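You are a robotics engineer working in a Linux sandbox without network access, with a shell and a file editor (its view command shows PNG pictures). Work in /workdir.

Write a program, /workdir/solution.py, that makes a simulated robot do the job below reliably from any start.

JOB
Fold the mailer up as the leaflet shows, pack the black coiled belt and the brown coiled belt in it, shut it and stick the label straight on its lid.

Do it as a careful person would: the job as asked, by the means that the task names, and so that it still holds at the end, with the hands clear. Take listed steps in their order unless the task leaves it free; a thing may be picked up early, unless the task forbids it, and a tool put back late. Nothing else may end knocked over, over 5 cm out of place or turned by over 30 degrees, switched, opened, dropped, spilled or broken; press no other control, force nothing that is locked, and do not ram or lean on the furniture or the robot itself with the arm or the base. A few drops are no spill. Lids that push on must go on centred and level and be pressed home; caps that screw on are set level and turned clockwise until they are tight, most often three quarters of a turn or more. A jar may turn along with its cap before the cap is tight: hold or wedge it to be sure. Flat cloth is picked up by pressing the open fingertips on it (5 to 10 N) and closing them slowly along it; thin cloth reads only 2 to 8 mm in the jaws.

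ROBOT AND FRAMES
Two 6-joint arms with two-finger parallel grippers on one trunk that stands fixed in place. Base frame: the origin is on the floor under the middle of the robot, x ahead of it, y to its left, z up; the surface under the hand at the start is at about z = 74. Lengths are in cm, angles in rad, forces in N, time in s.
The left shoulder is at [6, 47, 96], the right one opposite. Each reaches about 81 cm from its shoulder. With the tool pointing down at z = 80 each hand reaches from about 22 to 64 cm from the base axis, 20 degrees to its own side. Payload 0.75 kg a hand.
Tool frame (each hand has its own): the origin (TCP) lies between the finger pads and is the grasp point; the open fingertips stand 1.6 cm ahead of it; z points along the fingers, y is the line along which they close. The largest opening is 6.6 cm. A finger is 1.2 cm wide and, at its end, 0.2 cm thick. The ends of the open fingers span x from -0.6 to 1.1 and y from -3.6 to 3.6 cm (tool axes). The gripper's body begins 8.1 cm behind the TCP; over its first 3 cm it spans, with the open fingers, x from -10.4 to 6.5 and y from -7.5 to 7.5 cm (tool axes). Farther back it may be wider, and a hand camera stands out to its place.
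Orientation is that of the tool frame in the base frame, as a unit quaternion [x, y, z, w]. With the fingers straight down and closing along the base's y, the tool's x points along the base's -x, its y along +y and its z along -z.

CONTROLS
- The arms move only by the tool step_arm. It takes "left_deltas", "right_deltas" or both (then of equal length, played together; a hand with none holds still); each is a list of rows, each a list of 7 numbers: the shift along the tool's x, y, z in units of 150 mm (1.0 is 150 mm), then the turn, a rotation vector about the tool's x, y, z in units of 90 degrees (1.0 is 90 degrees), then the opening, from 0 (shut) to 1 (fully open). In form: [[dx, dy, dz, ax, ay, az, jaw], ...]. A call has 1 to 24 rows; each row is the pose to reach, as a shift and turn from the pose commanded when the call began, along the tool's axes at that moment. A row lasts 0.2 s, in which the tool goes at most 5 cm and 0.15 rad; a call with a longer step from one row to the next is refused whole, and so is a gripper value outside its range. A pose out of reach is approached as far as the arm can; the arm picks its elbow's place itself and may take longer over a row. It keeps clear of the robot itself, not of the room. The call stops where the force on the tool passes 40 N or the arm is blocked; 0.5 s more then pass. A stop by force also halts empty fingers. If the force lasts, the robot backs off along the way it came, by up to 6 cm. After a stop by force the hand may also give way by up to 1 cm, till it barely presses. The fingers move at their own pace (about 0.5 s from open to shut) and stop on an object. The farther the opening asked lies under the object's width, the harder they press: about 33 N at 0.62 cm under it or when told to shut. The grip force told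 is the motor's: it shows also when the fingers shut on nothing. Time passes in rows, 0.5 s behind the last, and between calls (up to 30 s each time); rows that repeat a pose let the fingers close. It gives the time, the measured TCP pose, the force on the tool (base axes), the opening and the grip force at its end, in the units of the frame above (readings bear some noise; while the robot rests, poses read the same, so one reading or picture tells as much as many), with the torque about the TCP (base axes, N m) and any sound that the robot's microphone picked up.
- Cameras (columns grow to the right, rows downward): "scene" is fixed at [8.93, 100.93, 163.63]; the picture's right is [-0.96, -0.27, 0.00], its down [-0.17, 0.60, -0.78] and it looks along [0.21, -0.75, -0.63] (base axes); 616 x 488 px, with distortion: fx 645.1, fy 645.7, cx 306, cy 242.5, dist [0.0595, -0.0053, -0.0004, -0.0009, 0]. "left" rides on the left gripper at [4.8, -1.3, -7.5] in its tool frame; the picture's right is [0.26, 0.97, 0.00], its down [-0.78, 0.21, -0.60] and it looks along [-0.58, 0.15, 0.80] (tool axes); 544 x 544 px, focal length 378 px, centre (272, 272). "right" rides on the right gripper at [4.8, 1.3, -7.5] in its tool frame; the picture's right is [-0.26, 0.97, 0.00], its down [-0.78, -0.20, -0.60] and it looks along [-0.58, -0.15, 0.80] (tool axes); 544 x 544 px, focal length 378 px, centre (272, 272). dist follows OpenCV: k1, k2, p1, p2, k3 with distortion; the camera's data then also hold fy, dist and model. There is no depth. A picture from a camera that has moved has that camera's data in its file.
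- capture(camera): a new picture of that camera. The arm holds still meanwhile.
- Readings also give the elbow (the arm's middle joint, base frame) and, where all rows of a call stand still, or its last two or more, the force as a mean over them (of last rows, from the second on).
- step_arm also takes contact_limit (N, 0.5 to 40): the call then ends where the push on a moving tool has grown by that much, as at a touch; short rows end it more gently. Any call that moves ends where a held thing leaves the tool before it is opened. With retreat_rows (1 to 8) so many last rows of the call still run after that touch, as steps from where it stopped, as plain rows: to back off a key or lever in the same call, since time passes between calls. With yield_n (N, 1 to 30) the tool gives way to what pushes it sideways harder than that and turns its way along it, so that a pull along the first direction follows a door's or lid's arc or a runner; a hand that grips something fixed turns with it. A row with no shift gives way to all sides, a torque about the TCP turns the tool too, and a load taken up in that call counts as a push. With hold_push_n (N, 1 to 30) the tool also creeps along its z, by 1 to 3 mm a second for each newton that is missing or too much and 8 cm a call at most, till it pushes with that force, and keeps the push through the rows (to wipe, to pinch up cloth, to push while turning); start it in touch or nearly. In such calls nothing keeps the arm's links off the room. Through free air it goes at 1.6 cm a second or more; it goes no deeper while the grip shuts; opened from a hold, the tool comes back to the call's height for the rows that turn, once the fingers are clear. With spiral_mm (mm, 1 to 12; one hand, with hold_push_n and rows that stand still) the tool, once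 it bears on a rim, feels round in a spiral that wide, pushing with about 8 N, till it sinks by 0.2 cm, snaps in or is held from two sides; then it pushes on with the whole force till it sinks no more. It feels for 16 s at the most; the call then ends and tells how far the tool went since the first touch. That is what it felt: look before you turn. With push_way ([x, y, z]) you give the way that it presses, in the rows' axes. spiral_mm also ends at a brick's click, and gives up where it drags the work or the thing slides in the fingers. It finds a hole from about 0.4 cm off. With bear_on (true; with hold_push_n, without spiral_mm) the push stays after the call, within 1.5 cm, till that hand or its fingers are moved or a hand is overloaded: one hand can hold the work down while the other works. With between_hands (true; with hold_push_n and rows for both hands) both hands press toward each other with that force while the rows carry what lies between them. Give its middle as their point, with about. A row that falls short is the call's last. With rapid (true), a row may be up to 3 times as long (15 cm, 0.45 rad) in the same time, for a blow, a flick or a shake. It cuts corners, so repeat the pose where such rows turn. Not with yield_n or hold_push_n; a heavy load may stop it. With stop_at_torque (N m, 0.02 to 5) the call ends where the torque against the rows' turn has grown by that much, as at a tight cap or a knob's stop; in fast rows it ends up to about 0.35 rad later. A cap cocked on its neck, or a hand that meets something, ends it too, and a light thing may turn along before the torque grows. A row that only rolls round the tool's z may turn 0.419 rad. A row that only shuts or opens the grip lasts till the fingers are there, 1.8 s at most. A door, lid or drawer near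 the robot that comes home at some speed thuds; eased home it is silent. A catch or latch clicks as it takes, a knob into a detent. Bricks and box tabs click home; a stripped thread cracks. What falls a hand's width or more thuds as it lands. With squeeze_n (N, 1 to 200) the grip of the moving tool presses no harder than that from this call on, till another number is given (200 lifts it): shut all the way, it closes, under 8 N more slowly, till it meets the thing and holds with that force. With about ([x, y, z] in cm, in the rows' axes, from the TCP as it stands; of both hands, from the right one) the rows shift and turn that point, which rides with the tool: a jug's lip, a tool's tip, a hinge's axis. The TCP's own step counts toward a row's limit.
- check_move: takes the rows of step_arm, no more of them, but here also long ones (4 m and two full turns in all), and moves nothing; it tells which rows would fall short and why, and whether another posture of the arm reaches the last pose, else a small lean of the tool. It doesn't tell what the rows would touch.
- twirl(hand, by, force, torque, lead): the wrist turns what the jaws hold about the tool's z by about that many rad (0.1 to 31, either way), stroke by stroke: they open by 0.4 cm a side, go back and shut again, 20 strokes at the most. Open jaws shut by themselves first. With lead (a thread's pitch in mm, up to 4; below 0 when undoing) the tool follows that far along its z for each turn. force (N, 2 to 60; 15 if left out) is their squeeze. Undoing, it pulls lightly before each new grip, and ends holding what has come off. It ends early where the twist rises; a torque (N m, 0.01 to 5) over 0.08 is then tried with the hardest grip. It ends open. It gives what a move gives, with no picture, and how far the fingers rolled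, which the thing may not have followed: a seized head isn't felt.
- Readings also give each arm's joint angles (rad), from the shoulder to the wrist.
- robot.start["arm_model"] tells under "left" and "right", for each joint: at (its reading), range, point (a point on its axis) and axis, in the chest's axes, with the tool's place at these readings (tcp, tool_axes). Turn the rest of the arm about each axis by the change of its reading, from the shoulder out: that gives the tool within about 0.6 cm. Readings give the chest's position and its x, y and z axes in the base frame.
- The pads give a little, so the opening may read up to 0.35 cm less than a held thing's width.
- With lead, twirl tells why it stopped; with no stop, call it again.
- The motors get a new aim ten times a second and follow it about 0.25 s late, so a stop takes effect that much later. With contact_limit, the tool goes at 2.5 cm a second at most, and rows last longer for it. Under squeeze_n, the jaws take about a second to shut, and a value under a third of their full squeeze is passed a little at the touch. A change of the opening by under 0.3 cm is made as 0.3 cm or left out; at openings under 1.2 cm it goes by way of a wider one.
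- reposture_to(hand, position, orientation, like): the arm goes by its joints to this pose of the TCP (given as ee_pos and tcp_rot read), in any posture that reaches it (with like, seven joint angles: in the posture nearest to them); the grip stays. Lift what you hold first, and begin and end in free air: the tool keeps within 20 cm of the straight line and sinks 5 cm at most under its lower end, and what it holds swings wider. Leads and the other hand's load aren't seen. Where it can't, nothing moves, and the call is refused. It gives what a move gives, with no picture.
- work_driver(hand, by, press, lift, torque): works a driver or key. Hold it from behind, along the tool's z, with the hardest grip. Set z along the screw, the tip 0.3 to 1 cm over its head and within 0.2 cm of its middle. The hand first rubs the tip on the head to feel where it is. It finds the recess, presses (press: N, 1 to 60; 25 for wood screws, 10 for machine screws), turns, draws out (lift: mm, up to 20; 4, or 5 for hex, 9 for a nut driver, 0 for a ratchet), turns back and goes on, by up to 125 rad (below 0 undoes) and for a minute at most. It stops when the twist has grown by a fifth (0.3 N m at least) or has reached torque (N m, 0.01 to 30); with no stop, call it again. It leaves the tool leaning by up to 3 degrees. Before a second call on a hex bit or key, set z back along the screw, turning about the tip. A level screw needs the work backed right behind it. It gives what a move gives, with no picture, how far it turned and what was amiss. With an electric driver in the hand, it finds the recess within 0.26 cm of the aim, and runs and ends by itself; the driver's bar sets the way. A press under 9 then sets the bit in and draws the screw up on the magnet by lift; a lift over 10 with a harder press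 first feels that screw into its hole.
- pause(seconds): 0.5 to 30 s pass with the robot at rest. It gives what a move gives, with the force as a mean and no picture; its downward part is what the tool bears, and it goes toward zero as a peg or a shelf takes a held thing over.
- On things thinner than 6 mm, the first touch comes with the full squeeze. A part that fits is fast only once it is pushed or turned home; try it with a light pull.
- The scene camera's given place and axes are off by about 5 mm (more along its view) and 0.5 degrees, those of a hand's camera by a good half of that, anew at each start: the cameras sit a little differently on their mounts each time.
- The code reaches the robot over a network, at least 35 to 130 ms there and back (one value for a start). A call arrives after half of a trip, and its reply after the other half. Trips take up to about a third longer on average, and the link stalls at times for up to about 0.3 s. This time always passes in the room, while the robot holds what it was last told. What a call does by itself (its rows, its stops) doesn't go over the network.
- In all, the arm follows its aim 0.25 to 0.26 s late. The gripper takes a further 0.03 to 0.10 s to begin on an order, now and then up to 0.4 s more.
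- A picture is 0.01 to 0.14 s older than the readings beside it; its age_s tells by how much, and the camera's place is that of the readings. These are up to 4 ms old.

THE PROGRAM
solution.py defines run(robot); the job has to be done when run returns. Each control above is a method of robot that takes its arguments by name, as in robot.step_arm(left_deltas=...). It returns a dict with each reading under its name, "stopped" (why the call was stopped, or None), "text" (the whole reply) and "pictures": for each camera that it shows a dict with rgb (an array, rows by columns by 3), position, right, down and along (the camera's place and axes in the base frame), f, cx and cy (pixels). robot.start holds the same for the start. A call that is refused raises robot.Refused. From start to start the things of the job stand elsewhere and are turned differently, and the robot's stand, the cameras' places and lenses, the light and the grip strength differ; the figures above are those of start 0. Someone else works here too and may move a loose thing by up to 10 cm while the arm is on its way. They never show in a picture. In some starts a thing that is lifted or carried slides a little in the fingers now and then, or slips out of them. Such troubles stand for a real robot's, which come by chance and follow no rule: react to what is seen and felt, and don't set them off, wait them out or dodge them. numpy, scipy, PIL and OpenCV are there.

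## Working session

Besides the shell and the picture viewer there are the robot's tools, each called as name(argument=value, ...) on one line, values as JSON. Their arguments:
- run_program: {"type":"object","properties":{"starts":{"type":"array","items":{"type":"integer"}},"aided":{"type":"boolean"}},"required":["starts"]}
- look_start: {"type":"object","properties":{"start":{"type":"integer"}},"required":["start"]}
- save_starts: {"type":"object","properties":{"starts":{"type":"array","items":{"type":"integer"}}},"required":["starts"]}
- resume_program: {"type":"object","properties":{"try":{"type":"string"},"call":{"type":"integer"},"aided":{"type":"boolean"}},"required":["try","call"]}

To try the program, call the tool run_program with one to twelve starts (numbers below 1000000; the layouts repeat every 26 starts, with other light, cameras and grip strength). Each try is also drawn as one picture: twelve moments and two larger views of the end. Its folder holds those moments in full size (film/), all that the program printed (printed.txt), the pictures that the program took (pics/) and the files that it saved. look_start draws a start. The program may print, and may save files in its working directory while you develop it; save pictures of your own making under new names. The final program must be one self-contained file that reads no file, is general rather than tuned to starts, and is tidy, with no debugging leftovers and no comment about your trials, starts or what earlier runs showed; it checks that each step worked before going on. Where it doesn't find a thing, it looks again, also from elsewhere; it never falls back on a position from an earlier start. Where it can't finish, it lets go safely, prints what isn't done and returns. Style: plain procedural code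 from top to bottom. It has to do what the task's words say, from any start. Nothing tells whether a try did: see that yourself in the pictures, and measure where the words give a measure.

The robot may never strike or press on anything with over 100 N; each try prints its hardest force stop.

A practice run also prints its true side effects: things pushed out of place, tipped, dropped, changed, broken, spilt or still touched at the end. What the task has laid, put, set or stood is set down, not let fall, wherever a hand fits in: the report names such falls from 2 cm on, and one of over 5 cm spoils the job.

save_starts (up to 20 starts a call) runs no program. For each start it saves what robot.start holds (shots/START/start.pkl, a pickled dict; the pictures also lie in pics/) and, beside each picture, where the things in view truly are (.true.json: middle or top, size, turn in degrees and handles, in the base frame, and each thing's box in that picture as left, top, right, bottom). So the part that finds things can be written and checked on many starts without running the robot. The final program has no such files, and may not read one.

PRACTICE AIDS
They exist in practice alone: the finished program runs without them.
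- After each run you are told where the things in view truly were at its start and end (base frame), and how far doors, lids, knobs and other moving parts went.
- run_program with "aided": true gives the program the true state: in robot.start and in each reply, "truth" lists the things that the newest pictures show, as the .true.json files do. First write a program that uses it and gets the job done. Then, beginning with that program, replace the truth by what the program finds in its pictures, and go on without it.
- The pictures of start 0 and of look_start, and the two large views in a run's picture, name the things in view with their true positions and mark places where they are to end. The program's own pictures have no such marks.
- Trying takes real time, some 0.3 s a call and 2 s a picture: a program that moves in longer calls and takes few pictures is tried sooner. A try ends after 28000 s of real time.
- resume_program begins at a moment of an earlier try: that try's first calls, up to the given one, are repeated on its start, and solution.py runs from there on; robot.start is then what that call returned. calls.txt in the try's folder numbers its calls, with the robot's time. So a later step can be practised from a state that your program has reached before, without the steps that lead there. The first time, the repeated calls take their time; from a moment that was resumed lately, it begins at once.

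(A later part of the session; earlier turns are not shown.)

```bash
cd /workdir && cat src/d_room.py src/e_track.py src/f_hold.py
```

```text
# ---------------------------------------------------------------- keeping clear

def shell(near, far):
    """Points on a block between two rectangles (x from, x to, y from, y to, z)."""
    points, layers = [], np.linspace(near, far, int(abs(near[4] - far[4])) + 2)
    for x0, x1, y0, y1, z in layers:
        x, y = np.meshgrid(np.linspace(x0, x1, int(x1 - x0) + 2), np.linspace(y0, y1, int(y1 - y0) + 2))
        outer = np.isin(x, (x0, x1)) | np.isin(y, (y0, y1)) | (z == near[4])
        points += [(a, b, z) for a, b in zip(x[outer], y[outer])]
    return np.array(points)


def panel_points(outline):
    outline = np.float32(outline)
    grid = np.meshgrid(*[np.linspace(a, b, int((b - a) / 0.5) + 2) for a, b in zip(outline.min(0), outline.max(0))])
    return np.array([(x, y, CARD / 2) for x, y in np.reshape(grid, (2, -1)).T
                     if cv2.pointPolygonTest(outline, (float(x), float(y)), True) > -0.05])


FINGER = np.vstack([shell((-0.17, 0.79, 0, 0.2, 1.65), (-0.6, 1.1, 0, 0.35, 0.6)),
                    shell((-0.6, 1.1, 0, 0.35, 0.6), (-2.8, 2.8, 0, 2.6, -5)),
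                    shell((-2.8, 2.8, 0, 2.6, -5), (-2.8, 2.8, 0, 2.6, -7.4))])
HAND_BODY = np.vstack([shell((-2.6, 2.6, -7.6, 7.6, -7.4), (-2.6, 2.6, -7.6, 7.6, -10.3)),
                       shell((2.6, 6.5, -3, 3, -7), (2.6, 6.5, -3, 3, -9.5)),
                       shell((-11, -2.6, -2.2, 2.2, -9.5), (-11, -2.6, -2.2, 2.2, -13.5)),
                       shell((-3.2, 3.2, -3.2, 3.2, -10.3), (-3.2, 3.2, -3.2, 3.2, -23))[::2]])
PANEL_POINTS = {name: panel_points(panel[3]) for name, panel in PANELS.items()}


def hand_points(pose):
    finger = FINGER + pose.jaw * GAP / 2 * Y
    return np.vstack([finger, finger * [1, -1, 1], HAND_BODY]) @ pose.R.T + pose.p


def stacked(poses):
    return np.array([pose.p for pose in poses]), np.array([pose.R for pose in poses])


def mailer_points():
    return placed(np.vstack([folded(name, points, S['fold']) for name, points in PANEL_POINTS.items()]), S['box'])


def map_room(without=()):
    """Note for each place over the map how far it is from the leaflet, the feeder and the belts."""
    heights = S['leaflet'].copy()
    heights[(painted(FEEDER, S['label']) | painted(LABEL, S['label'])) > 0] = FEEDER_HEIGHT
    for colour, belt in S['belts'].items():
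        if colour not in without:
            heights[np.linalg.norm(MAP[..., :2] - belt, axis=2) < BELT_RADIUS + 0.3] = BELT_HEIGHT
    free = np.arange(0, 26, MAP_STEP) >= np.minimum(heights, 18)[..., None]
    S['room'] = np.float32(distance_transform_edt(free) - distance_transform_edt(~free) + 0.5 - free) * MAP_STEP


def room_gap(points):
    cells = np.clip(np.int32((points - MAP[0, 0]) / MAP_STEP + 0.5), 0, np.array(S['room'].shape) - 1)
    return S['room'][cells[..., 0], cells[..., 1], cells[..., 2]]


def hand_gap(points):
    """As `room_gap`, but also from the robot's own trunk."""
    return np.minimum(room_gap(points), np.maximum(points[..., 0] - 16.2, points[..., 2] - 87.5))


def lack(have, need):
    return np.maximum(need - have, 0) ** 2


def cramp(gaps, need):
    """The cost of gaps that are narrower than is comfortable."""
    return lack(gaps, need) + 20 * lack(gaps, 0.8)


def strain(h, p, R):
    """The cost of poses near or beyond the arm's limits."""
    spare = slack(h, p, R)
    return 50 * lack(spare, 0.2) + 1000 * lack(spare, 0.05)


def crowding(h):
    """A function that tells for poses of a hand how badly they crowd anything or strain the arm."""
    near = cKDTree(np.vstack([mailer_points(), hand_points(S[OTHER[h]]['goal'])]))

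    def measure(poses):
        points = np.array([hand_points(pose) for pose in poses])
        gaps = np.min([near.query(points, distance_upper_bound=2.5)[0], hand_gap(points), points[..., 2] - TABLE], 0)
        return cramp(gaps.min(1), 2.5) + strain(h, *stacked(poses))
    return measure


def leg(h, a, b):
    """Poses on a straight line from a to b, with the wrist turning the way that its joints allow."""
    q0, q1 = inverse(h, a.p, a.R), inverse(h, b.p, b.R)
    n = int(max(np.linalg.norm(b.p - a.p) / 2, abs(q1 - q0).max() / 0.2)) + 1
    return [between(a, b, t)._replace(R=forward(h, q0 + (q1 - q0) * t)[1]) for t in np.arange(1, n) / n] + [b]


def travel(h, pose):
    """Go to a pose through free air, by the clearest of some ways."""
    if 'rehearsal' in S:
        S[h]['goal'] = pose
        return S['rehearsal'][h].append(pose)
    first, measure, out = S[h]['goal']._replace(push=np.zeros(3)), crowding(h), SIDE[h] * box_axes()[:, 1]

    def cost(a, b):
        return measure(leg(h, a, b)).sum() + 0.05 * np.linalg.norm(b.p - a.p)

    def stand_offs(end):
        back, front = -end.R[:, 2], -box_axes()[:, 0]
        return [end._replace(p=end.p + by) for by in (0, 6 * Z, 7 * back, 13 * Z, 4 * back + 9 * out + 4 * Z,
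                                                      6 * back + 13 * out + 10 * Z, 5 * back + 5 * front + 12 * Z)]
    starts, ends = [(cost(first, a), a) for a in stand_offs(first)], [(cost(b, pose), b) for b in stand_offs(pose)]
    best = (np.inf, None, None)
    for least, a, b in sorted([(c + d, a, b) for c, a in starts for d, b in ends], key=lambda way: way[0]):
        if least + 0.05 * np.linalg.norm(b.p - a.p) < best[0] - 0.2:
            best = min(best, (least + cost(a, b), a, b), key=lambda way: way[0])
    _, a, b = best
    move(step=4, **{h: [way for way in (a, *leg(h, a, b)[1:-1:2], b, pose) if way is not first]})


def park(h):
    if 'rehearsal' not in S:
        travel(h, park_pose(h))


# ---------------------------------------------------------------- finding room for a step

def rehearse(steps, sliding=False):
    """Think steps through: the poses that each hand would take and the points that the mailer would cover."""
    before = dict(S)
    S.update({key: copy.copy(S[key]) for key in ('fold', 'belts', 'locked', *HANDS)},
             rehearsal=dict(left=[], right=[], card=[], sliding=sliding))
    try:
        for step, *args in steps:
            step(*args)
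        S['rehearsal']['card'].append(mailer_points())
        return S['rehearsal']
    finally:
        S.clear()
        S.update(before)


def undersides(clouds):
    """Of many points, the lowest over each square cm."""
    points = np.vstack(clouds)
    points = points[np.argsort(points[:, 2])]
    return points[np.unique(np.round(points[:, :2]) @ [1000, 1], return_index=True)[1]]


def carried(points, boxes):
    """Where points get to that ride with the mailer to each of several places."""
    turns = Rotation.from_rotvec(boxes[:, 2:] * Z).as_matrix()
    return to_box(points) @ turns.transpose(0, 2, 1) + np.c_[boxes[:, :2], np.full(len(boxes), TABLE)][:, None]


def strain_at(h, poses, boxes):
    """The worst strain of poses that ride with the mailer, for each of several places."""
    (p, R), turns = stacked(poses), Rotation.from_rotvec((boxes[:, 2:] - S['box'][2]) * Z).as_matrix()
    return strain(h, carried(p, boxes), turns[:, None] @ R).max(1)


def place_cost(steps):
    """A function that tells for places of the mailer how cramped and strained some steps would be there."""
    need = rehearse(steps)
    poses = {h: need[h][::1 + len(need[h]) // 80] + need[h][-1:] + [S[h]['goal']] * (S[h]['holds'] == 'pinch')
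             for h in HANDS}
    hands = undersides([hand_points(pose) for h in HANDS for pose in poses[h]])
    card = undersides([mailer_points(), *need['card']])[::2]
    feet = np.vstack([hands[hands[:, 2] < TABLE + 0.7], placed([(x, y, 0) for x, y in PANELS['floor'][3]], S['box'])])
    return lambda boxes: (cramp(hand_gap(carried(hands, boxes)).min(1), 2) + cramp(room_gap(carried(card, boxes)).min(1), 1.7)
                          + cramp((carried(feet, boxes)[..., :2] @ S['edge'][0]).min(1) - S['edge'][1], 2.5)
                          + sum(strain_at(h, poses[h], boxes) for h in HANDS if poses[h]))


def best_place(steps, later=()):
    """The cost and the place of the mailer at which some steps go best; later ones count for a little."""
    here, now = S['box'], place_cost(steps)
    if now(here[None])[0] < 0.9:
        return 0, here
    ahead = place_cost([*steps, *later]) if later else now
    load = undersides([mailer_points(), *(hand_points(S[h]['goal']) for h in HANDS if S[h]['holds'] == 'pinch')])[::2]
    room = min(1.0, room_gap(load).min())

    def cost(boxes):
        sweep = np.min([room_gap(carried(load, here + t * (boxes - here))).min(1) for t in (0.2, 0.4, 0.6, 0.8)], 0)
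        return (now(boxes) + 0.5 * np.log1p(ahead(boxes)) + 40 * lack(sweep, room)
                + 0.005 * np.linalg.norm((boxes - here) * [1, 1, 15], axis=1))
    grid, best = np.mgrid[-7:8, -7:8, -4:5].reshape(3, -1).T * [1, 1, 0.07], here
    for boxes in (3 * grid, grid[abs(grid[:, :2]).max(1) < 5]):
        best = best + boxes[cost(best + boxes).argmin()]
    stay, go = now(np.array([here, best]))
    return (go, best) if go < 0.8 * stay - 0.3 else (stay, here)


def watch(h, target, way, distance):
    """Take a picture of a point from about this direction."""
    rng, now = np.random.default_rng(0), inverse(h, *S[h]['goal'][:2])
    poses = [viewing_pose(target, distance, rng.normal(-way[:2] / way[2], 0.45), rng.uniform(-150, 150))
             for _ in range(400)]
    p, R = stacked(poses)
    costs = (12 * np.linalg.norm(R @ unit([0.42, 0, -0.9]) - unit(way), axis=1) + 500 * lack(slack(h, p, R), 0.25)
             + 0.5 * np.linalg.norm(inverse(h, p, R).T - now, axis=1) + 2 * lack(1.3, abs(inverse(h, p, R)[3])))
    few = np.argsort(costs)[:25]
    travel(h, poses[few[np.argmin(costs[few] + 2 * crowding(h)([poses[i] for i in few]))]])
    return look(h)


# ---------------------------------------------------------------- following the mailer

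def track(views):
    pass


def observe(h):
    """Look at the mailer with a free hand and bring its place and its creases' angles up to date."""
    if 'rehearsal' not in S:
        middle = to_base([1, 3 * SIDE[h], 4])
        track([watch(h, middle, box_axes() @ mirror(h) @ way, 31) for way in ([-0.42, 0.2, 0.88], [-0.12, 0.74, 0.66])])


# ---------------------------------------------------------------- holding the mailer

def raised(pose, by):
    return pose._replace(p=pose.p + by * Z, push=np.zeros(3))


def drawn_back(pose, by):
    return pose._replace(p=pose.p - by * pose.R[:, 2], push=np.zeros(3))


def touch_down(h, point, R, jaw, finger=0):
    """Set a fingertip on the surface at a point; returns the height at which it reads there."""
    level = np.array(point, float) + (0.48 * abs(R[2, 0]) + 0.28 * abs(R[2, 1])) * Z
    travel(h, at(h, level + 3 * Z, R, jaw, finger))
    move(**{h: at(h, level + 1.2 * Z, R, jaw, finger)})
    move(step=0.4, **{h: at(h, level - 0.35 * Z, R, jaw, finger)})
    return tip(h, finger)[2]


def hold(h, point, R, force, jaw=0.0):
    """Press the mailer on the table with the fingertips."""
    if not S[h]['holds']:
        level = touch_down(h, point, R, jaw)
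        move(**{h: at(h, [*point[:2], level], R, jaw, push=-force * Z)})
        S[h]['holds'] = 'press'


def lift_off(h, height=3.0):
    goal, S[h]['holds'] = S[h]['goal'], None
    move(**{h: [raised(goal, 0), raised(goal, 1), raised(goal, height)]})


def pinch(h, pose, jaw, run):
    """Come along the fingers to a pose, with them so far open, and shut them."""
    travel(h, drawn_back(pose._replace(jaw=jaw), run))
    move(step=1.2, rest=2, **{h: [pose._replace(jaw=jaw), pose]})
    S[h]['holds'] = 'pinch'


def let_go(h, jaw, run=5):
    goal, S[h]['holds'] = drawn_back(S[h]['goal'], 0), None
    move(**{h: [goal, goal._replace(jaw=jaw), goal._replace(jaw=jaw), drawn_back(goal._replace(jaw=jaw), run)]})


def grip_side_wall(h):
    """Hold the mailer by a finished side wall."""
    if S[h]['holds'] != 'pinch':
        pinch(h, at(h, [-1.3, 8.48, 4.5], leaning(-44, 0)), 0.5, 6)
        move(**{h: S[h]['goal']._replace(push=-20 * Z)})


def release(h):
    if S[h]['holds'] == 'pinch':
        let_go(h, 0.5, 6)
    elif S[h]['holds'] == 'belt':
        put_back_belt(h)
    elif S[h]['holds'] == 'press':
        lift_off(h)


# ---------------------------------------------------------------- shifting the mailer

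def carry(place):
    """Take the mailer along with the hands that hold it."""
    goals = {h: S[h]['goal'] for h in HANDS if S[h]['holds']}
    ways, here = {h: [] for h in goals}, S['box']
    for box in np.linspace(here, place, 7):
        for h, goal in goals.items():
            ways[h].append(Pose(carried(goal.p[None], box[None])[0, 0], rot(2, box[2] - here[2]) @ goal.R, goal.jaw,
                                goal.push * (S[h]['holds'] == 'press')))
    S['box'] = place
    move(step=0.9, **{h: way + [way[-1]._replace(push=goals[h].push)] for h, way in ways.items()})


def drag(place):
    """Slide and turn the mailer with a fingertip of each hand pressed on its flat parts, if there is room for them."""
    for h in HANDS:
        release(h)
        park(h)
    path, card = np.linspace(S['box'], place, 7), mailer_points()
    walls = cKDTree(card[card[:, 2] > TABLE + 1])

    def cost(h, point, R):
        pose = at(h, point, R)
        points = hand_points(pose)[::2]
        return (strain_at(h, [pose, raised(pose, 4)], path).max() + cramp(hand_gap(carried(points, path)).min(), 2)
                + cramp(walls.query(points, distance_upper_bound=2)[0].min(), 2) + 0.3 * (R[2, 2] + 1) + 1 / point[1]
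                + cramp((SIDE[h] * to_box(points)[:, 1]).min(), 1.5))
    grips = {h: min(((h, [x, y, CARD], leaning(ahead, aside, closing))
                     for x in (-3, 0, 3) for y in (6.5, 12, 18)[:3 if angle(h, 'outer') + angle(h, 'inner') < 10 else 1]
                     for ahead in (-25, -8, 10) for aside in (0, 15, 30) for closing in range(-135, 181, 45)),
                    key=lambda grip: cost(*grip)) for h in HANDS}
    note('drag', *[(grip[1][:2], round(cost(*grip), 1)) for grip in grips.values()])
    if max(cost(*grip) for grip in grips.values()) < 8:
        for grip in grips.values():
            hold(*grip, 10)
        carry(place)
        move(**{h: [S[h]['goal']._replace(push=-force * Z) for force in (8, 6, 5, 4, 3, 2, 1)] for h in HANDS})
        for h in HANDS:
            lift_off(h, 4)
        park('right')


def make_room(*steps):
    """Shift the mailer, if need be, to where some steps can be done."""
    if 'rehearsal' in S and not S['rehearsal']['sliding']:
        return
    for _ in range(3):
        place = best_place(steps, [(fold_the_rest if S['locked'] else fold_first_corner,)])[1]
        if place is S['box']:
            return
        holder = next((h for h in HANDS if S[h]['holds'] == 'pinch'), None)
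        if 'rehearsal' in S:
            for S['box'] in np.linspace(S['box'], place, 7):
                S['rehearsal']['card'].append(mailer_points())
            return
        if holder:
            park(OTHER[holder])
            carry(place)
        else:
            drag(place)
        observe(OTHER[holder or 'right'])


def take_over(h):
    """Let this hand alone hold the mailer, by its side wall."""
    if S[h]['holds'] != 'pinch':
        make_room((release, OTHER[h]), (grip_side_wall, h))
        release(OTHER[h])
        grip_side_wall(h)
        observe(OTHER[h])


# ---------------------------------------------------------------- bending panels

def own(h, name):
    """A panel's full name; of a pair, the one on this hand's side is meant."""
    return name if name in PANELS else h + ' ' + name


def angle(h, name):
    return S['fold'][own(h, name)]


def bent(h, fold):
    return {**S['fold'], **{own(h, name): a for name, a in fold.items()}}


def expect(h, fold):
    S['fold'] = bent(h, fold)


def spot(h, name, point, fold):
    """Where a point of the flat blank is at these crease angles, in the terms of `at`."""
    return mirror(h) @ folded(own(h, name), mirror(h) @ point, bent(h, fold))


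def axes(h, name, fold):
    """How a panel is turned at these crease angles, in the terms of `at`."""
    return mirror(h) @ panel_pose(own(h, name), bent(h, fold))[0] @ mirror(h)


def bend(h, folds, pose_for, step=1.5):
    """Move the hand as `pose_for` says while the creases go through these angles."""
    way, last = [], {name: angle(h, name) for fold in folds for name in fold}
    for fold in folds:
        stages = [{name: a + u * (fold.get(name, a) - a) for name, a in last.items()} for u in np.arange(1, 7) / 6]
        way, last = way + [pose_for(stage) for stage in stages], stages[-1]
    expect(h, last)
    move(step=step, **{h: way})


def pinched(h, name, point, R):
    """For `bend`: the shut hand keeps its place and its axes on a panel."""
    return lambda fold: at(h, spot(h, name, point, fold), axes(h, name, fold) @ R)


def pitched(out, pitch, finger, side=0):
    """Tool axes that close along `out` and lean that way, with the given finger as the outer one."""
    along = out * sin(pitch) + Z * cos(pitch)
    return frame(-along * cos(side) - np.cross(Z, out) * sin(side), finger * (out * cos(pitch) - Z * sin(pitch)))


def pry(h, foot, out, reach, finger, top, force):
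    """Bend a flat panel up to an angle with a fingertip that presses on its edge, so that it stays a little raised.

    `foot` lies under the crease, and the edge lies `reach` from it along `out`.  The finger pushes towards the
    other hand, which braces itself against it, so that the mailer neither turns nor slides.
    """
    foot, R = np.array([*foot, 0.0]), pitched(out, 9, finger)
    foot = foot + touch_down(h, foot + (reach + 0.8) * out, R, 0.7, finger) * Z
    other = S[OTHER[h]]['goal']
    held, across = mirror(h) @ to_box(other.p + other.R @ tip_in_tool(0, 0)) - foot, np.cross(Z, out)
    skew = held @ across / (reach - held @ out) * across

    def radial(a):
        return cos(a) * out + sin(a) * Z

    def on_arc(a, r, push=(0, 0, 0)):
        return at(h, foot + r * radial(a), R, 0.7, finger, push)

    def radius():
        d = tip(h, finger) - foot
        return np.hypot(d[2], d @ out)
    braced = other._replace(push=other.push + 5 * box_axes() @ mirror(h) @ (out - skew))
    move(step=0.3, **{h: [on_arc(0, reach - 0.1, f * (skew - out) - 10 * Z) for f in (force / 2, force)],
                      OTHER[h]: [other, braced]})
    edge = radius()
    for a in np.linspace(0, top, int(top / 11) + 1)[1:]:
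        push = 3 * radial(a + 90) + force * np.interp(a, [32, 80], [1, 0.5]) * (cos(a) * skew - radial(a))
        move(step=0.5, **{h: on_arc(a, edge - 0.1, push)})
        if radius() < edge - 0.7:
            break
    note('pry', edge - reach, a, radius() - edge)
    move(step=1, **{h: [on_arc(a, edge + 0.3), on_arc(a, edge + 1.3), on_arc(35, reach + 2.5)], OTHER[h]: other})


def scoop(h, foot, out, reach, finger, pitch, depth, side=0):
    """Run the outer finger under a lifted edge and raise the panel till it lies on the pad."""
    foot, R = np.array([*foot, 0.0]), pitched(out, pitch, finger, side)
    level = touch_down(h, foot + (reach + 0.8) * out, R, 1.0, finger)
    along = sin(pitch) * out + cos(pitch) * Z
    way = [at(h, foot + (reach - 0.3) * out + level * Z, R, 1.0, finger, -3 * Z)]
    for a in np.linspace(0, 90 - pitch, 7)[1:]:
        edge = foot + reach * (cos(a) * out + sin(a) * Z) + CARD / 2 * Z
        under = min(depth, (edge[2] - level) / cos(pitch))
        way.append(at(h, edge - under * along - 0.4 * (1 - a / (90 - pitch)) * out, R, 1.0, finger))
    move(step=0.6, **{h: way})


def do(h, holding, step, done, *later):
    """Unless it is done already: make room for a step, do it while the other hand holds, and see that it has worked."""
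    if done():
        return
    make_room((holding, OTHER[h]), (step, h), *((step, h) for step in later))
    holding(OTHER[h])
    step(h)
    observe(h)
    if not done():
        raise Trouble(step.__name__.replace('_', ' ') + ' did not work')
```

```bash
cd /workdir && cat src/g_fold.py src/h_pack.py
```

```text
# ---------------------------------------------------------------- the long walls

def ear_grip(h, x, slant):
    return pinched(h, 'back ear', [x, 10.05, CARD / 2], frame([-sin(slant), -cos(slant), 0], -Z))


def hold_back_wall(h):
    hold(h, [7.6, 3, CARD], leaning(0, 30, 0), 28)


def pick_up_back_wall(h):
    """Get the flat back ear between the fingers and lift the wall by it."""
    if angle(h, 'back ear') < 8:
        pry(h, [7.6, 8.48], Y, 4.57, 1, 45, 12 + S['effort'])
    scoop(h, [7.4, 8.48], Y, 4.57, 1, 35, 3.0, side=-35)
    expect(h, {'back ear': 55})
    move(step=1.2, rest=2, **{h: ear_grip(h, 7.4, 35)({})})
    S[h]['holds'] = 'pinch'
    release(OTHER[h])
    park(OTHER[h])
    bend(h, [{'back': 45, 'back ear': 32}, {'back': 75, 'back ear': 18}], ear_grip(h, 7.4, 35))


def crease_back_wall(h):
    """Bend the wall so far that it stays half up, which leaves room for a hand over the floor."""
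    bend(h, [{'back': 104, 'back ear': 13}], ear_grip(h, 7.4, 35))
    wait(10)
    bend(h, [{'back': 64, 'back ear': 25}], ear_grip(h, 7.4, 35))
    let_go(h, 0.6)
    expect(h, {'back': 54, 'back ear': 32})


def raise_back_wall():
    h = 'left'
    if 'rehearsal' not in S or S['rehearsal']['sliding']:
        h = min(HANDS, key=lambda h: best_place([(hold_back_wall, OTHER[h]), (pick_up_back_wall, h)])[0] - 0.5 * SIDE[h])
    make_room((hold_back_wall, OTHER[h]), (pick_up_back_wall, h))
    hold_back_wall(OTHER[h])
    pick_up_back_wall(h)
    make_room((crease_back_wall, h))
    crease_back_wall(h)
    observe(h)


def hold_for_front_wall(h):
    hold(h, [3.5, 7, CARD], leaning(0, 38, 40), 28)


def pry_front_wall(h):
    pry(h, [-5.15, -2.6], -X, 5.85, -1, 66, 15 + S['effort'])
    expect(h, {'front': 25})


def overfold_front_wall(h):
    """Push the wall far past upright, so that it springs back to upright."""
    R, rest = pitched(-X, 20, -1, -8), angle(h, 'front')

    def pushing(fold, force=1):
        a = fold['front']
        point = spot(h, 'front', [-5.15 - np.interp(a, [8, 30, 60], [5.6, 5.0, 4.5]), -2.2, -0.1], fold)
        return at(h, point, R, 0.5, -1, force * a / 25 * axes(h, 'front', fold)[:, 2])
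    if rest < 40:
        level = touch_down(h, [-11.9, -2.2, 0], R, 0.5, -1)
        move(step=0.4, **{h: at(h, [-10.8, -2.2, level], R, 0.5, -1, -3 * Z)})
    else:
        travel(h, drawn_back(pushing({'front': rest - 20}), 3))
    expect(h, {'front': 8 if rest < 40 else rest - 20})
    bend(h, [{'front': a} for a in (30, 60, 90, 150 + 4 * S['effort']) if a > rest - 20], pushing, step=0.8)
    wait(10)
    bend(h, [{'front': 100}, {'front': 74}], lambda fold: pushing(fold, 0))
    expect(h, {'front': 86})
    lift_off(h, 4)


def stand_front_wall(h):
    do(h, hold_for_front_wall, pry_front_wall, lambda: angle(h, 'front') > 7)
    do(h, hold_for_front_wall, overfold_front_wall, lambda: angle(h, 'front') > 81 - 2 * S['effort'])
    release(OTHER[h])


def overfold_back_wall(h):
    grip = ear_grip(h, 8.4, 30)
    pinch(h, grip({}), 0.45, 5.5)
    halfway = {'back': 120, 'back ear': -45}
    bend(h, [{'back': 90, 'back ear': -12}, halfway, {'back': 154 + 3 * S['effort'], 'back ear': -68}], grip)
    wait(10)
    bend(h, [halfway, {'back': 88, 'back ear': -15}], grip)
    let_go(h, 0.3)
    expect(h, {'back': 82, 'back ear': -8})


def hold_side_flap(h):
    hold(h, [0, 17, CARD], leaning(-8, 25, 90), 24)


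def stand_back_wall(h):
    do(h, hold_side_flap, overfold_back_wall, lambda: angle(h, 'back') > 75)
    release(OTHER[h])


# ---------------------------------------------------------------- the side walls

def fold_ear(h, wall):
    name, out = wall + ' ear', 1 if wall == 'back' else -1

    def pushing(fold):
        a = fold[name]
        point = [out * np.interp(a, [30, 120], [6.3, 7.0]), np.interp(a, [0, 90], [12.1, 11.8]), -0.6]
        R = leaning(np.interp(a, [60, 120], [-4, -17 * out]), 48, 35)
        return at(h, spot(h, name, point, fold) + np.clip(a / 150, 0, 0.5) * Z, R)
    start = {name: angle(h, name) - 18}
    travel(h, drawn_back(pushing(start), 5))
    move(**{h: pushing(start)})
    expect(h, start)
    bend(h, [{name: 60}, {name: 160 + 3 * S['effort']}], pushing, step=1)
    wait(8)
    bend(h, [{name: 72}], pushing)
    expect(h, {name: 88})
    let_go(h, 0.0)


def fold_ears(h):
    for wall in ('back', 'front'):
        if angle(h, wall + ' ear') < 76:
            fold_ear(h, wall)


def right_front_wall(h):
    def pushing(fold):
        return at(h, spot(h, 'front', [-8.6, 7.2, -0.5], fold), leaning(-12, 50, 35))
    start = {'front': angle(h, 'front') - 14}
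    travel(h, drawn_back(pushing(start), 5))
    move(**{h: pushing(start)})
    expect(h, start)
    bend(h, [{'front': 99}], pushing, step=0.6)
    wait(3 + 8 * S['effort'])
    bend(h, [{'front': 70}], pushing)
    expect(h, {'front': 86})
    let_go(h, 0.0, 8)


def right_back_wall(h):
    def pushing(fold, aside=0):
        return at(h, spot(h, 'wing', [17.5, 10.3 + aside, -0.5], fold), leaning(15, 35, 105))
    start = {'back': angle(h, 'back') - 9}
    travel(h, pushing(start, 5))
    move(**{h: pushing(start)})
    expect(h, start)
    bend(h, [{'back': 94, 'lid': 10}], pushing, step=0.8)
    wait(1 + 8 * S['effort'])
    bend(h, [{'back': 76, 'lid': 0}], pushing)
    move(**{h: pushing({}, 6)})
    expect(h, {'back': 84})


def lift_side_wall(h):
    """Pry the flat side flap up by its end and lift it so that its creases stay bent."""
    def lifting(fold):
        d = np.interp(fold['outer'] + fold['top'], [40, 100], [3.4, 1.4])
        return at(h, spot(h, 'inner', [-2.2, 15.4 + d, -0.1], fold), pitched(Y, 40, 1, fold['outer'] / 7), 1.0, 1,
                  np.interp(fold['top'], [10, 30], [0, 5]) * axes(h, 'inner', fold)[:, 2])
    if spot(h, 'inner', [0, 20.8, 0], {})[2] < 0.8:
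        pry(h, [-2.2, 15.4], Y, 5.4, 1, 50, 12 + S['effort'])
    scoop(h, [-2.2, 15.4], Y, 5.4, 1, 40, 2.0)
    expect(h, {'outer': 0, 'top': 0, 'inner': 50})
    bend(h, [{'outer': 40, 'top': 8, 'inner': 20}, {'outer': 90, 'top': 15, 'inner': 22}, {'top': 45, 'inner': 28},
             {'top': 88, 'inner': 30}], lifting, step=1)
    wait(5)
    bend(h, [{'outer': 85, 'top': 50, 'inner': 15}, {'outer': 35, 'top': 40, 'inner': 10}], lifting)
    let_go(h, 1.0, 7)
    expect(h, {'outer': 48, 'top': 55, 'inner': 15})


def roll_side_wall(h):
    """Roll the flap over the ears with one finger, squeeze the double wall and draw it down till its tab clicks."""
    R, clicks = leaning(-8, 0, -90), S['clicks']

    def rolling(fold):
        facing = fold['outer'] + fold['top'] + fold['inner']
        point = spot(h, 'inner', [-1, 15.4 + np.interp(facing, [140, 215], [2.6, 3.9]), -0.1], fold)
        return at(h, point, R, np.interp(facing, [200, 215], [1, (9.2 - point[1]) / GAP]), 1)
    first = {'outer': angle(h, 'outer') - 12, 'top': angle(h, 'top'), 'inner': angle(h, 'inner')}
    travel(h, rolling(first)._replace(p=rolling(first).p + 1.5 * SIDE[h] * box_axes()[:, 1]))
    expect(h, first)
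    bend(h, [{'outer': 92, 'top': 65, 'inner': 22}, {'outer': 91, 'top': 86, 'inner': 40},
             {'outer': 90, 'inner': 76}], rolling, step=1)
    for level in (2.3, 1.8, 1.4):
        move(step=0.4, rest=2, **{h: [at(h, [-1, 8.2, level - 0.2], R, 0.33), at(h, [-1, 8.48, level + 0.2], R)]})
        note('squeezed', gap(h), tip(h))
        if gap(h) < 1.15 or 'rehearsal' in S:
            break
    move(rest=4, options=dict(squeeze_n=9), **{h: S[h]['goal']})
    move(step=0.25, **{h: [at(h, [-1, 8.48, z], R, push=-10 * Z) for z in (level, level - 0.6)]})
    move(options=dict(squeeze_n=200), **{h: at(h, [-1, 8.48, level], R, 0.4)})
    expect(h, {'top': 90, 'inner': 90})
    let_go(h, 0.4, 7)
    if S['clicks'] > clicks:
        S['locked'].add(h)


def press_side_wall(h):
    R, clicks = leaning(-8, 0, -45), S['clicks']
    travel(h, at(h, [-1, 8.35, 9], R))
    move(step=0.5, **{h: [at(h, [-1, 8.35, 6.3], R), at(h, [-1, 8.35, 6.2], R, push=-(26 + 3 * S['effort']) * Z)]})
    lift_off(h)
    if S['clicks'] > clicks or S['effort'] > 1 or 'rehearsal' in S:
        S['locked'].add(h)


def side_stands(h):
    return angle(h, 'outer') > 80 and angle(h, 'top') + angle(h, 'inner') > 165


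def hold_for_side(h):
    if h in S['locked']:
        grip_side_wall(h)
    else:
        hold(h, [-0.8, 7, CARD], leaning(-10, 42, 103), 26)


def build_side(h):
    second = OTHER[h] in S['locked']
    if second:
        take_over(OTHER[h])
    if not side_stands(h):
        do(h, hold_for_side, fold_ears, lambda: min(angle(h, 'front ear'), angle(h, 'back ear')) > 75)
        do(h, hold_for_side, right_front_wall, lambda: second or angle(h, 'front') > 81 - 3 * S['effort'])
        do(h, hold_for_side, right_back_wall, lambda: second or angle(h, 'back') > 80 - 3 * S['effort'])
        do(h, hold_for_side, lift_side_wall, lambda: angle(h, 'outer') > 25 and angle(h, 'top') > 20,
           roll_side_wall, press_side_wall)
        do(h, hold_for_side, roll_side_wall, lambda: side_stands(h))
    do(h, hold_for_side, press_side_wall, lambda: h in S['locked'] and side_stands(h))


# ---------------------------------------------------------------- the lid's flaps

def fold_tuck_flap(h):
    """Bend the flap so that it rests short of square and will spring against the front wall."""
    grip = pinched(h, 'tuck', [23.2, 4.9, CARD / 2], frame([-sin(20), -cos(20), 0], Z))
    pinch(h, grip({}), 0.6, 5.5)
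    bend(h, [{'tuck': 60, 'lid': -8}, {'tuck': 120 + 5 * S['effort'], 'lid': -15}], grip)
    wait(5)
    bend(h, [{'tuck': 70, 'lid': -5}], grip)
    let_go(h, 0.4, 6)


def fold_wing(h):
    def pushing(fold):
        a = fold['wing']
        point = [15.6, np.interp(a, [40, 100], [11.8, 11.4]), np.interp(a, [0, 40, 130], [-0.6, 0, -0.5])]
        lid = angle(h, 'lid') + 6 * cos(a) * np.clip(a / 30, 0, 1)
        return at(h, spot(h, 'wing', point, {**fold, 'lid': lid}), leaning(np.interp(a, [30, 130], [5, -22]), 55, 35),
                  push=np.interp(a, [0, 30], [0, 3]) * axes(h, 'wing', fold)[:, 2])
    start = {'wing': angle(h, 'wing') - 20}
    travel(h, drawn_back(pushing(start), 4))
    move(**{h: pushing(start)})
    expect(h, start)
    bend(h, [{'wing': 60}, {'wing': 165 + 3 * S['effort']}], pushing, step=1)
    wait(8)
    bend(h, [{'wing': 70}], pushing)
    expect(h, {'wing': 96})
    let_go(h, 0.0)


def fold_lid_flaps(h):
    take_over(OTHER[h])
    do(h, grip_side_wall, fold_tuck_flap, lambda: angle(h, 'tuck') > 52)
    do(h, grip_side_wall, fold_wing, lambda: angle(h, 'wing') > 86)


# ---------------------------------------------------------------- the belts

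GRASP_LEAN, GRASP_HEIGHT = 25, 0.8


def grasp_pose(place, heading, jaw):
    """The fingers on either side of a belt on the table, the wrist leaning away from the heading."""
    ahead = np.array([cos(heading), sin(heading), 0])
    R = frame(ahead * sin(GRASP_LEAN) - Z * cos(GRASP_LEAN), np.cross(ahead, Z))
    return Pose(np.array([*place, TABLE + GRASP_HEIGHT]) + 0.25 * ahead - R @ tip_in_tool(jaw, 0), R, jaw)


def best_grasp(h, places, buckle=None):
    """The cost and the heading of the best grasp that suits all these places and keeps off the buckle."""
    measure, choices = crowding(h), []
    for heading in range(-180, 180, 10):
        poses = [raised(grasp_pose(place, heading, 1.0), z) for place in places for z in (2, 6, 12)]
        off_buckle = 0 if buckle is None else 15 * sin(heading - buckle) ** 4 + sin(heading - buckle) ** 2
        ease = lack(min(slack(h, pose.p, pose.R) for pose in poses), 0.4)
        choices.append((measure(poses).sum() + off_buckle + 10 * ease, heading))
    return min(choices)


def measure_belt(view, place):
    return place, None


def sight_belt(h, colour):
    """Find a belt afresh from nearby, else from farther off, else anywhere.  Returns where its buckle points."""
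    for distance in (28, 42, None):
        place = np.array([*S['belts'][colour], TABLE + BELT_HEIGHT])
        views = [watch(h, place, np.array([-0.1, 0, 1]), distance)] if distance else overview()
        found = find_belts(views).get(colour)
        if found is not None:
            S['belts'][colour], buckle = measure_belt(views[0], found) if distance == 28 else (found, None)
            if buckle is not None:
                return buckle
            raise Trouble(f'the {colour} belt has moved')
    raise Trouble(f'the {colour} belt is nowhere to be seen')


def holds_belt(h):
    return 4.5 < gap(h) < 6


def pick_up_belt(h, colour, *later):
    """Take a belt across its round sides; the grasp also has to suit the later places.  Returns its heading."""
    buckle = sight_belt(h, colour)
    map_room(without=[colour])
    heading = best_grasp(h, [S['belts'][colour], *later], buckle)[1]
    travel(h, raised(grasp_pose(S['belts'][colour], heading, 1.0), 7))
    place, buckle = measure_belt(look(h), S['belts'][colour])
    if buckle is None:
        raise Trouble(f'the {colour} belt has moved')
    move(step=1, **{h: [raised(grasp_pose(place, heading, 1.0), z) for z in (3, 0)]})
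    move(rest=3, **{h: grasp_pose(place, heading, 0.65)})
    S[h].update(holds='belt', took=S[h]['goal'])
    if not holds_belt(h):
        raise Trouble(f'missed the {colour} belt')
    move(step=1, **{h: raised(S[h]['goal'], 3.5)})
    return heading


def set_down_belt(h, pose):
    if not holds_belt(h):
        raise Trouble('a belt has slipped from the fingers')
    move(step=0.5, **{h: pose})
    move(rest=2, **{h: pose._replace(jaw=gap(h) / GAP + 0.14)})
    S[h]['holds'] = None


def put_back_belt(h):
    """Set a belt down where it was taken, if the hand still has it."""
    if holds_belt(h):
        travel(h, raised(S[h]['took'], 3.5))
        set_down_belt(h, S[h]['took'])
    S[h]['holds'] = None
    move(**{h: S[h]['goal']._replace(jaw=max(S[h]['goal'].jaw, 0.9))})


def hand_for(places):
    """The hand that can best carry a belt between these places."""
    return min(HANDS, key=lambda h: best_grasp(h, places)[0] + (h == 'right'))


def parking_place(colour, busy):
    """The nearest place for a belt that is well reached and well clear of the busy area and of everything else."""
    here, places = S['belts'][colour], MAP[::4, ::4].reshape(-1, 3)
    depth = places[:, :2] @ S['edge'][0] - S['edge'][1]
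    costs = (lack(busy.query(places[:, :2])[0], 6.5) + lack(room_gap(places), 7.5) + lack(depth, 8)
             + lack(48, abs(places[:, 1])) + 0.02 * np.linalg.norm(places[:, :2] - here, axis=1)
             + 50 * lack(np.max([slack(h, places + 3 * Z, DOWN) for h in HANDS], 0), 0.3) + lack(places[:, 0], 28))
    return min(places[np.argsort(costs)[:12], :2], key=lambda place: min(best_grasp(h, [here, place])[0] for h in HANDS))


def move_belt(colour, busy):
    map_room(without=[colour])
    place = parking_place(colour, busy)
    h = hand_for([S['belts'][colour], place])
    end = grasp_pose(place, pick_up_belt(h, colour, place), 0.65)
    travel(h, raised(end, 3.5))
    set_down_belt(h, end)
    S['belts'][colour] = place
    lift_off(h, 6)
    map_room()
    park(h)


def busy_area():
    """All that the mailer and the hands will sweep close to the table if the belts to be packed are out of the way."""
    map_room(without=TO_PACK)
    need = rehearse([(fold_first_corner,), (fold_the_rest,), (make_room_to_finish,), (shut_mailer, 'left')], sliding=True)
    points = np.vstack([mailer_points(), *need['card'], *(hand_points(pose) for h in HANDS for pose in need[h][::2])])
    map_room()
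    return cKDTree(undersides([points[points[:, 2] < TABLE + BELT_HEIGHT + 1.2]])[:, :2])


def packing_pose(h, side):
    """A belt rests on the floor, on the hand's own side (1) or the other; the hand keeps in front of the wings."""
    return at(h, [1.3, 3.1 * side, CARD + GRASP_HEIGHT + 0.3], leaning(-GRASP_LEAN - 1, -9 * side, -90), 0.65)


def lower_into_mailer(h, side):
    pose = packing_pose(h, side)
    travel(h, raised(drawn_back(pose, 6), 3))
    move(step=1, **{h: [drawn_back(pose, 6), drawn_back(pose, 1.5)]})


def pack_belt(colour):
    h = hand_for([S['belts'][colour]])
    side = SIDE[h] * (1 if colour == TO_PACK[0] else -1)
    pick_up_belt(h, colour)
    lower_into_mailer(h, side)
    set_down_belt(h, packing_pose(h, side))
    out = drawn_back(S[h]['goal'], 6)
    move(step=1, **{h: [out, raised(out, 2)]})
    del S['belts'][colour]
    map_room()
    observe(h)
    park(h)
```

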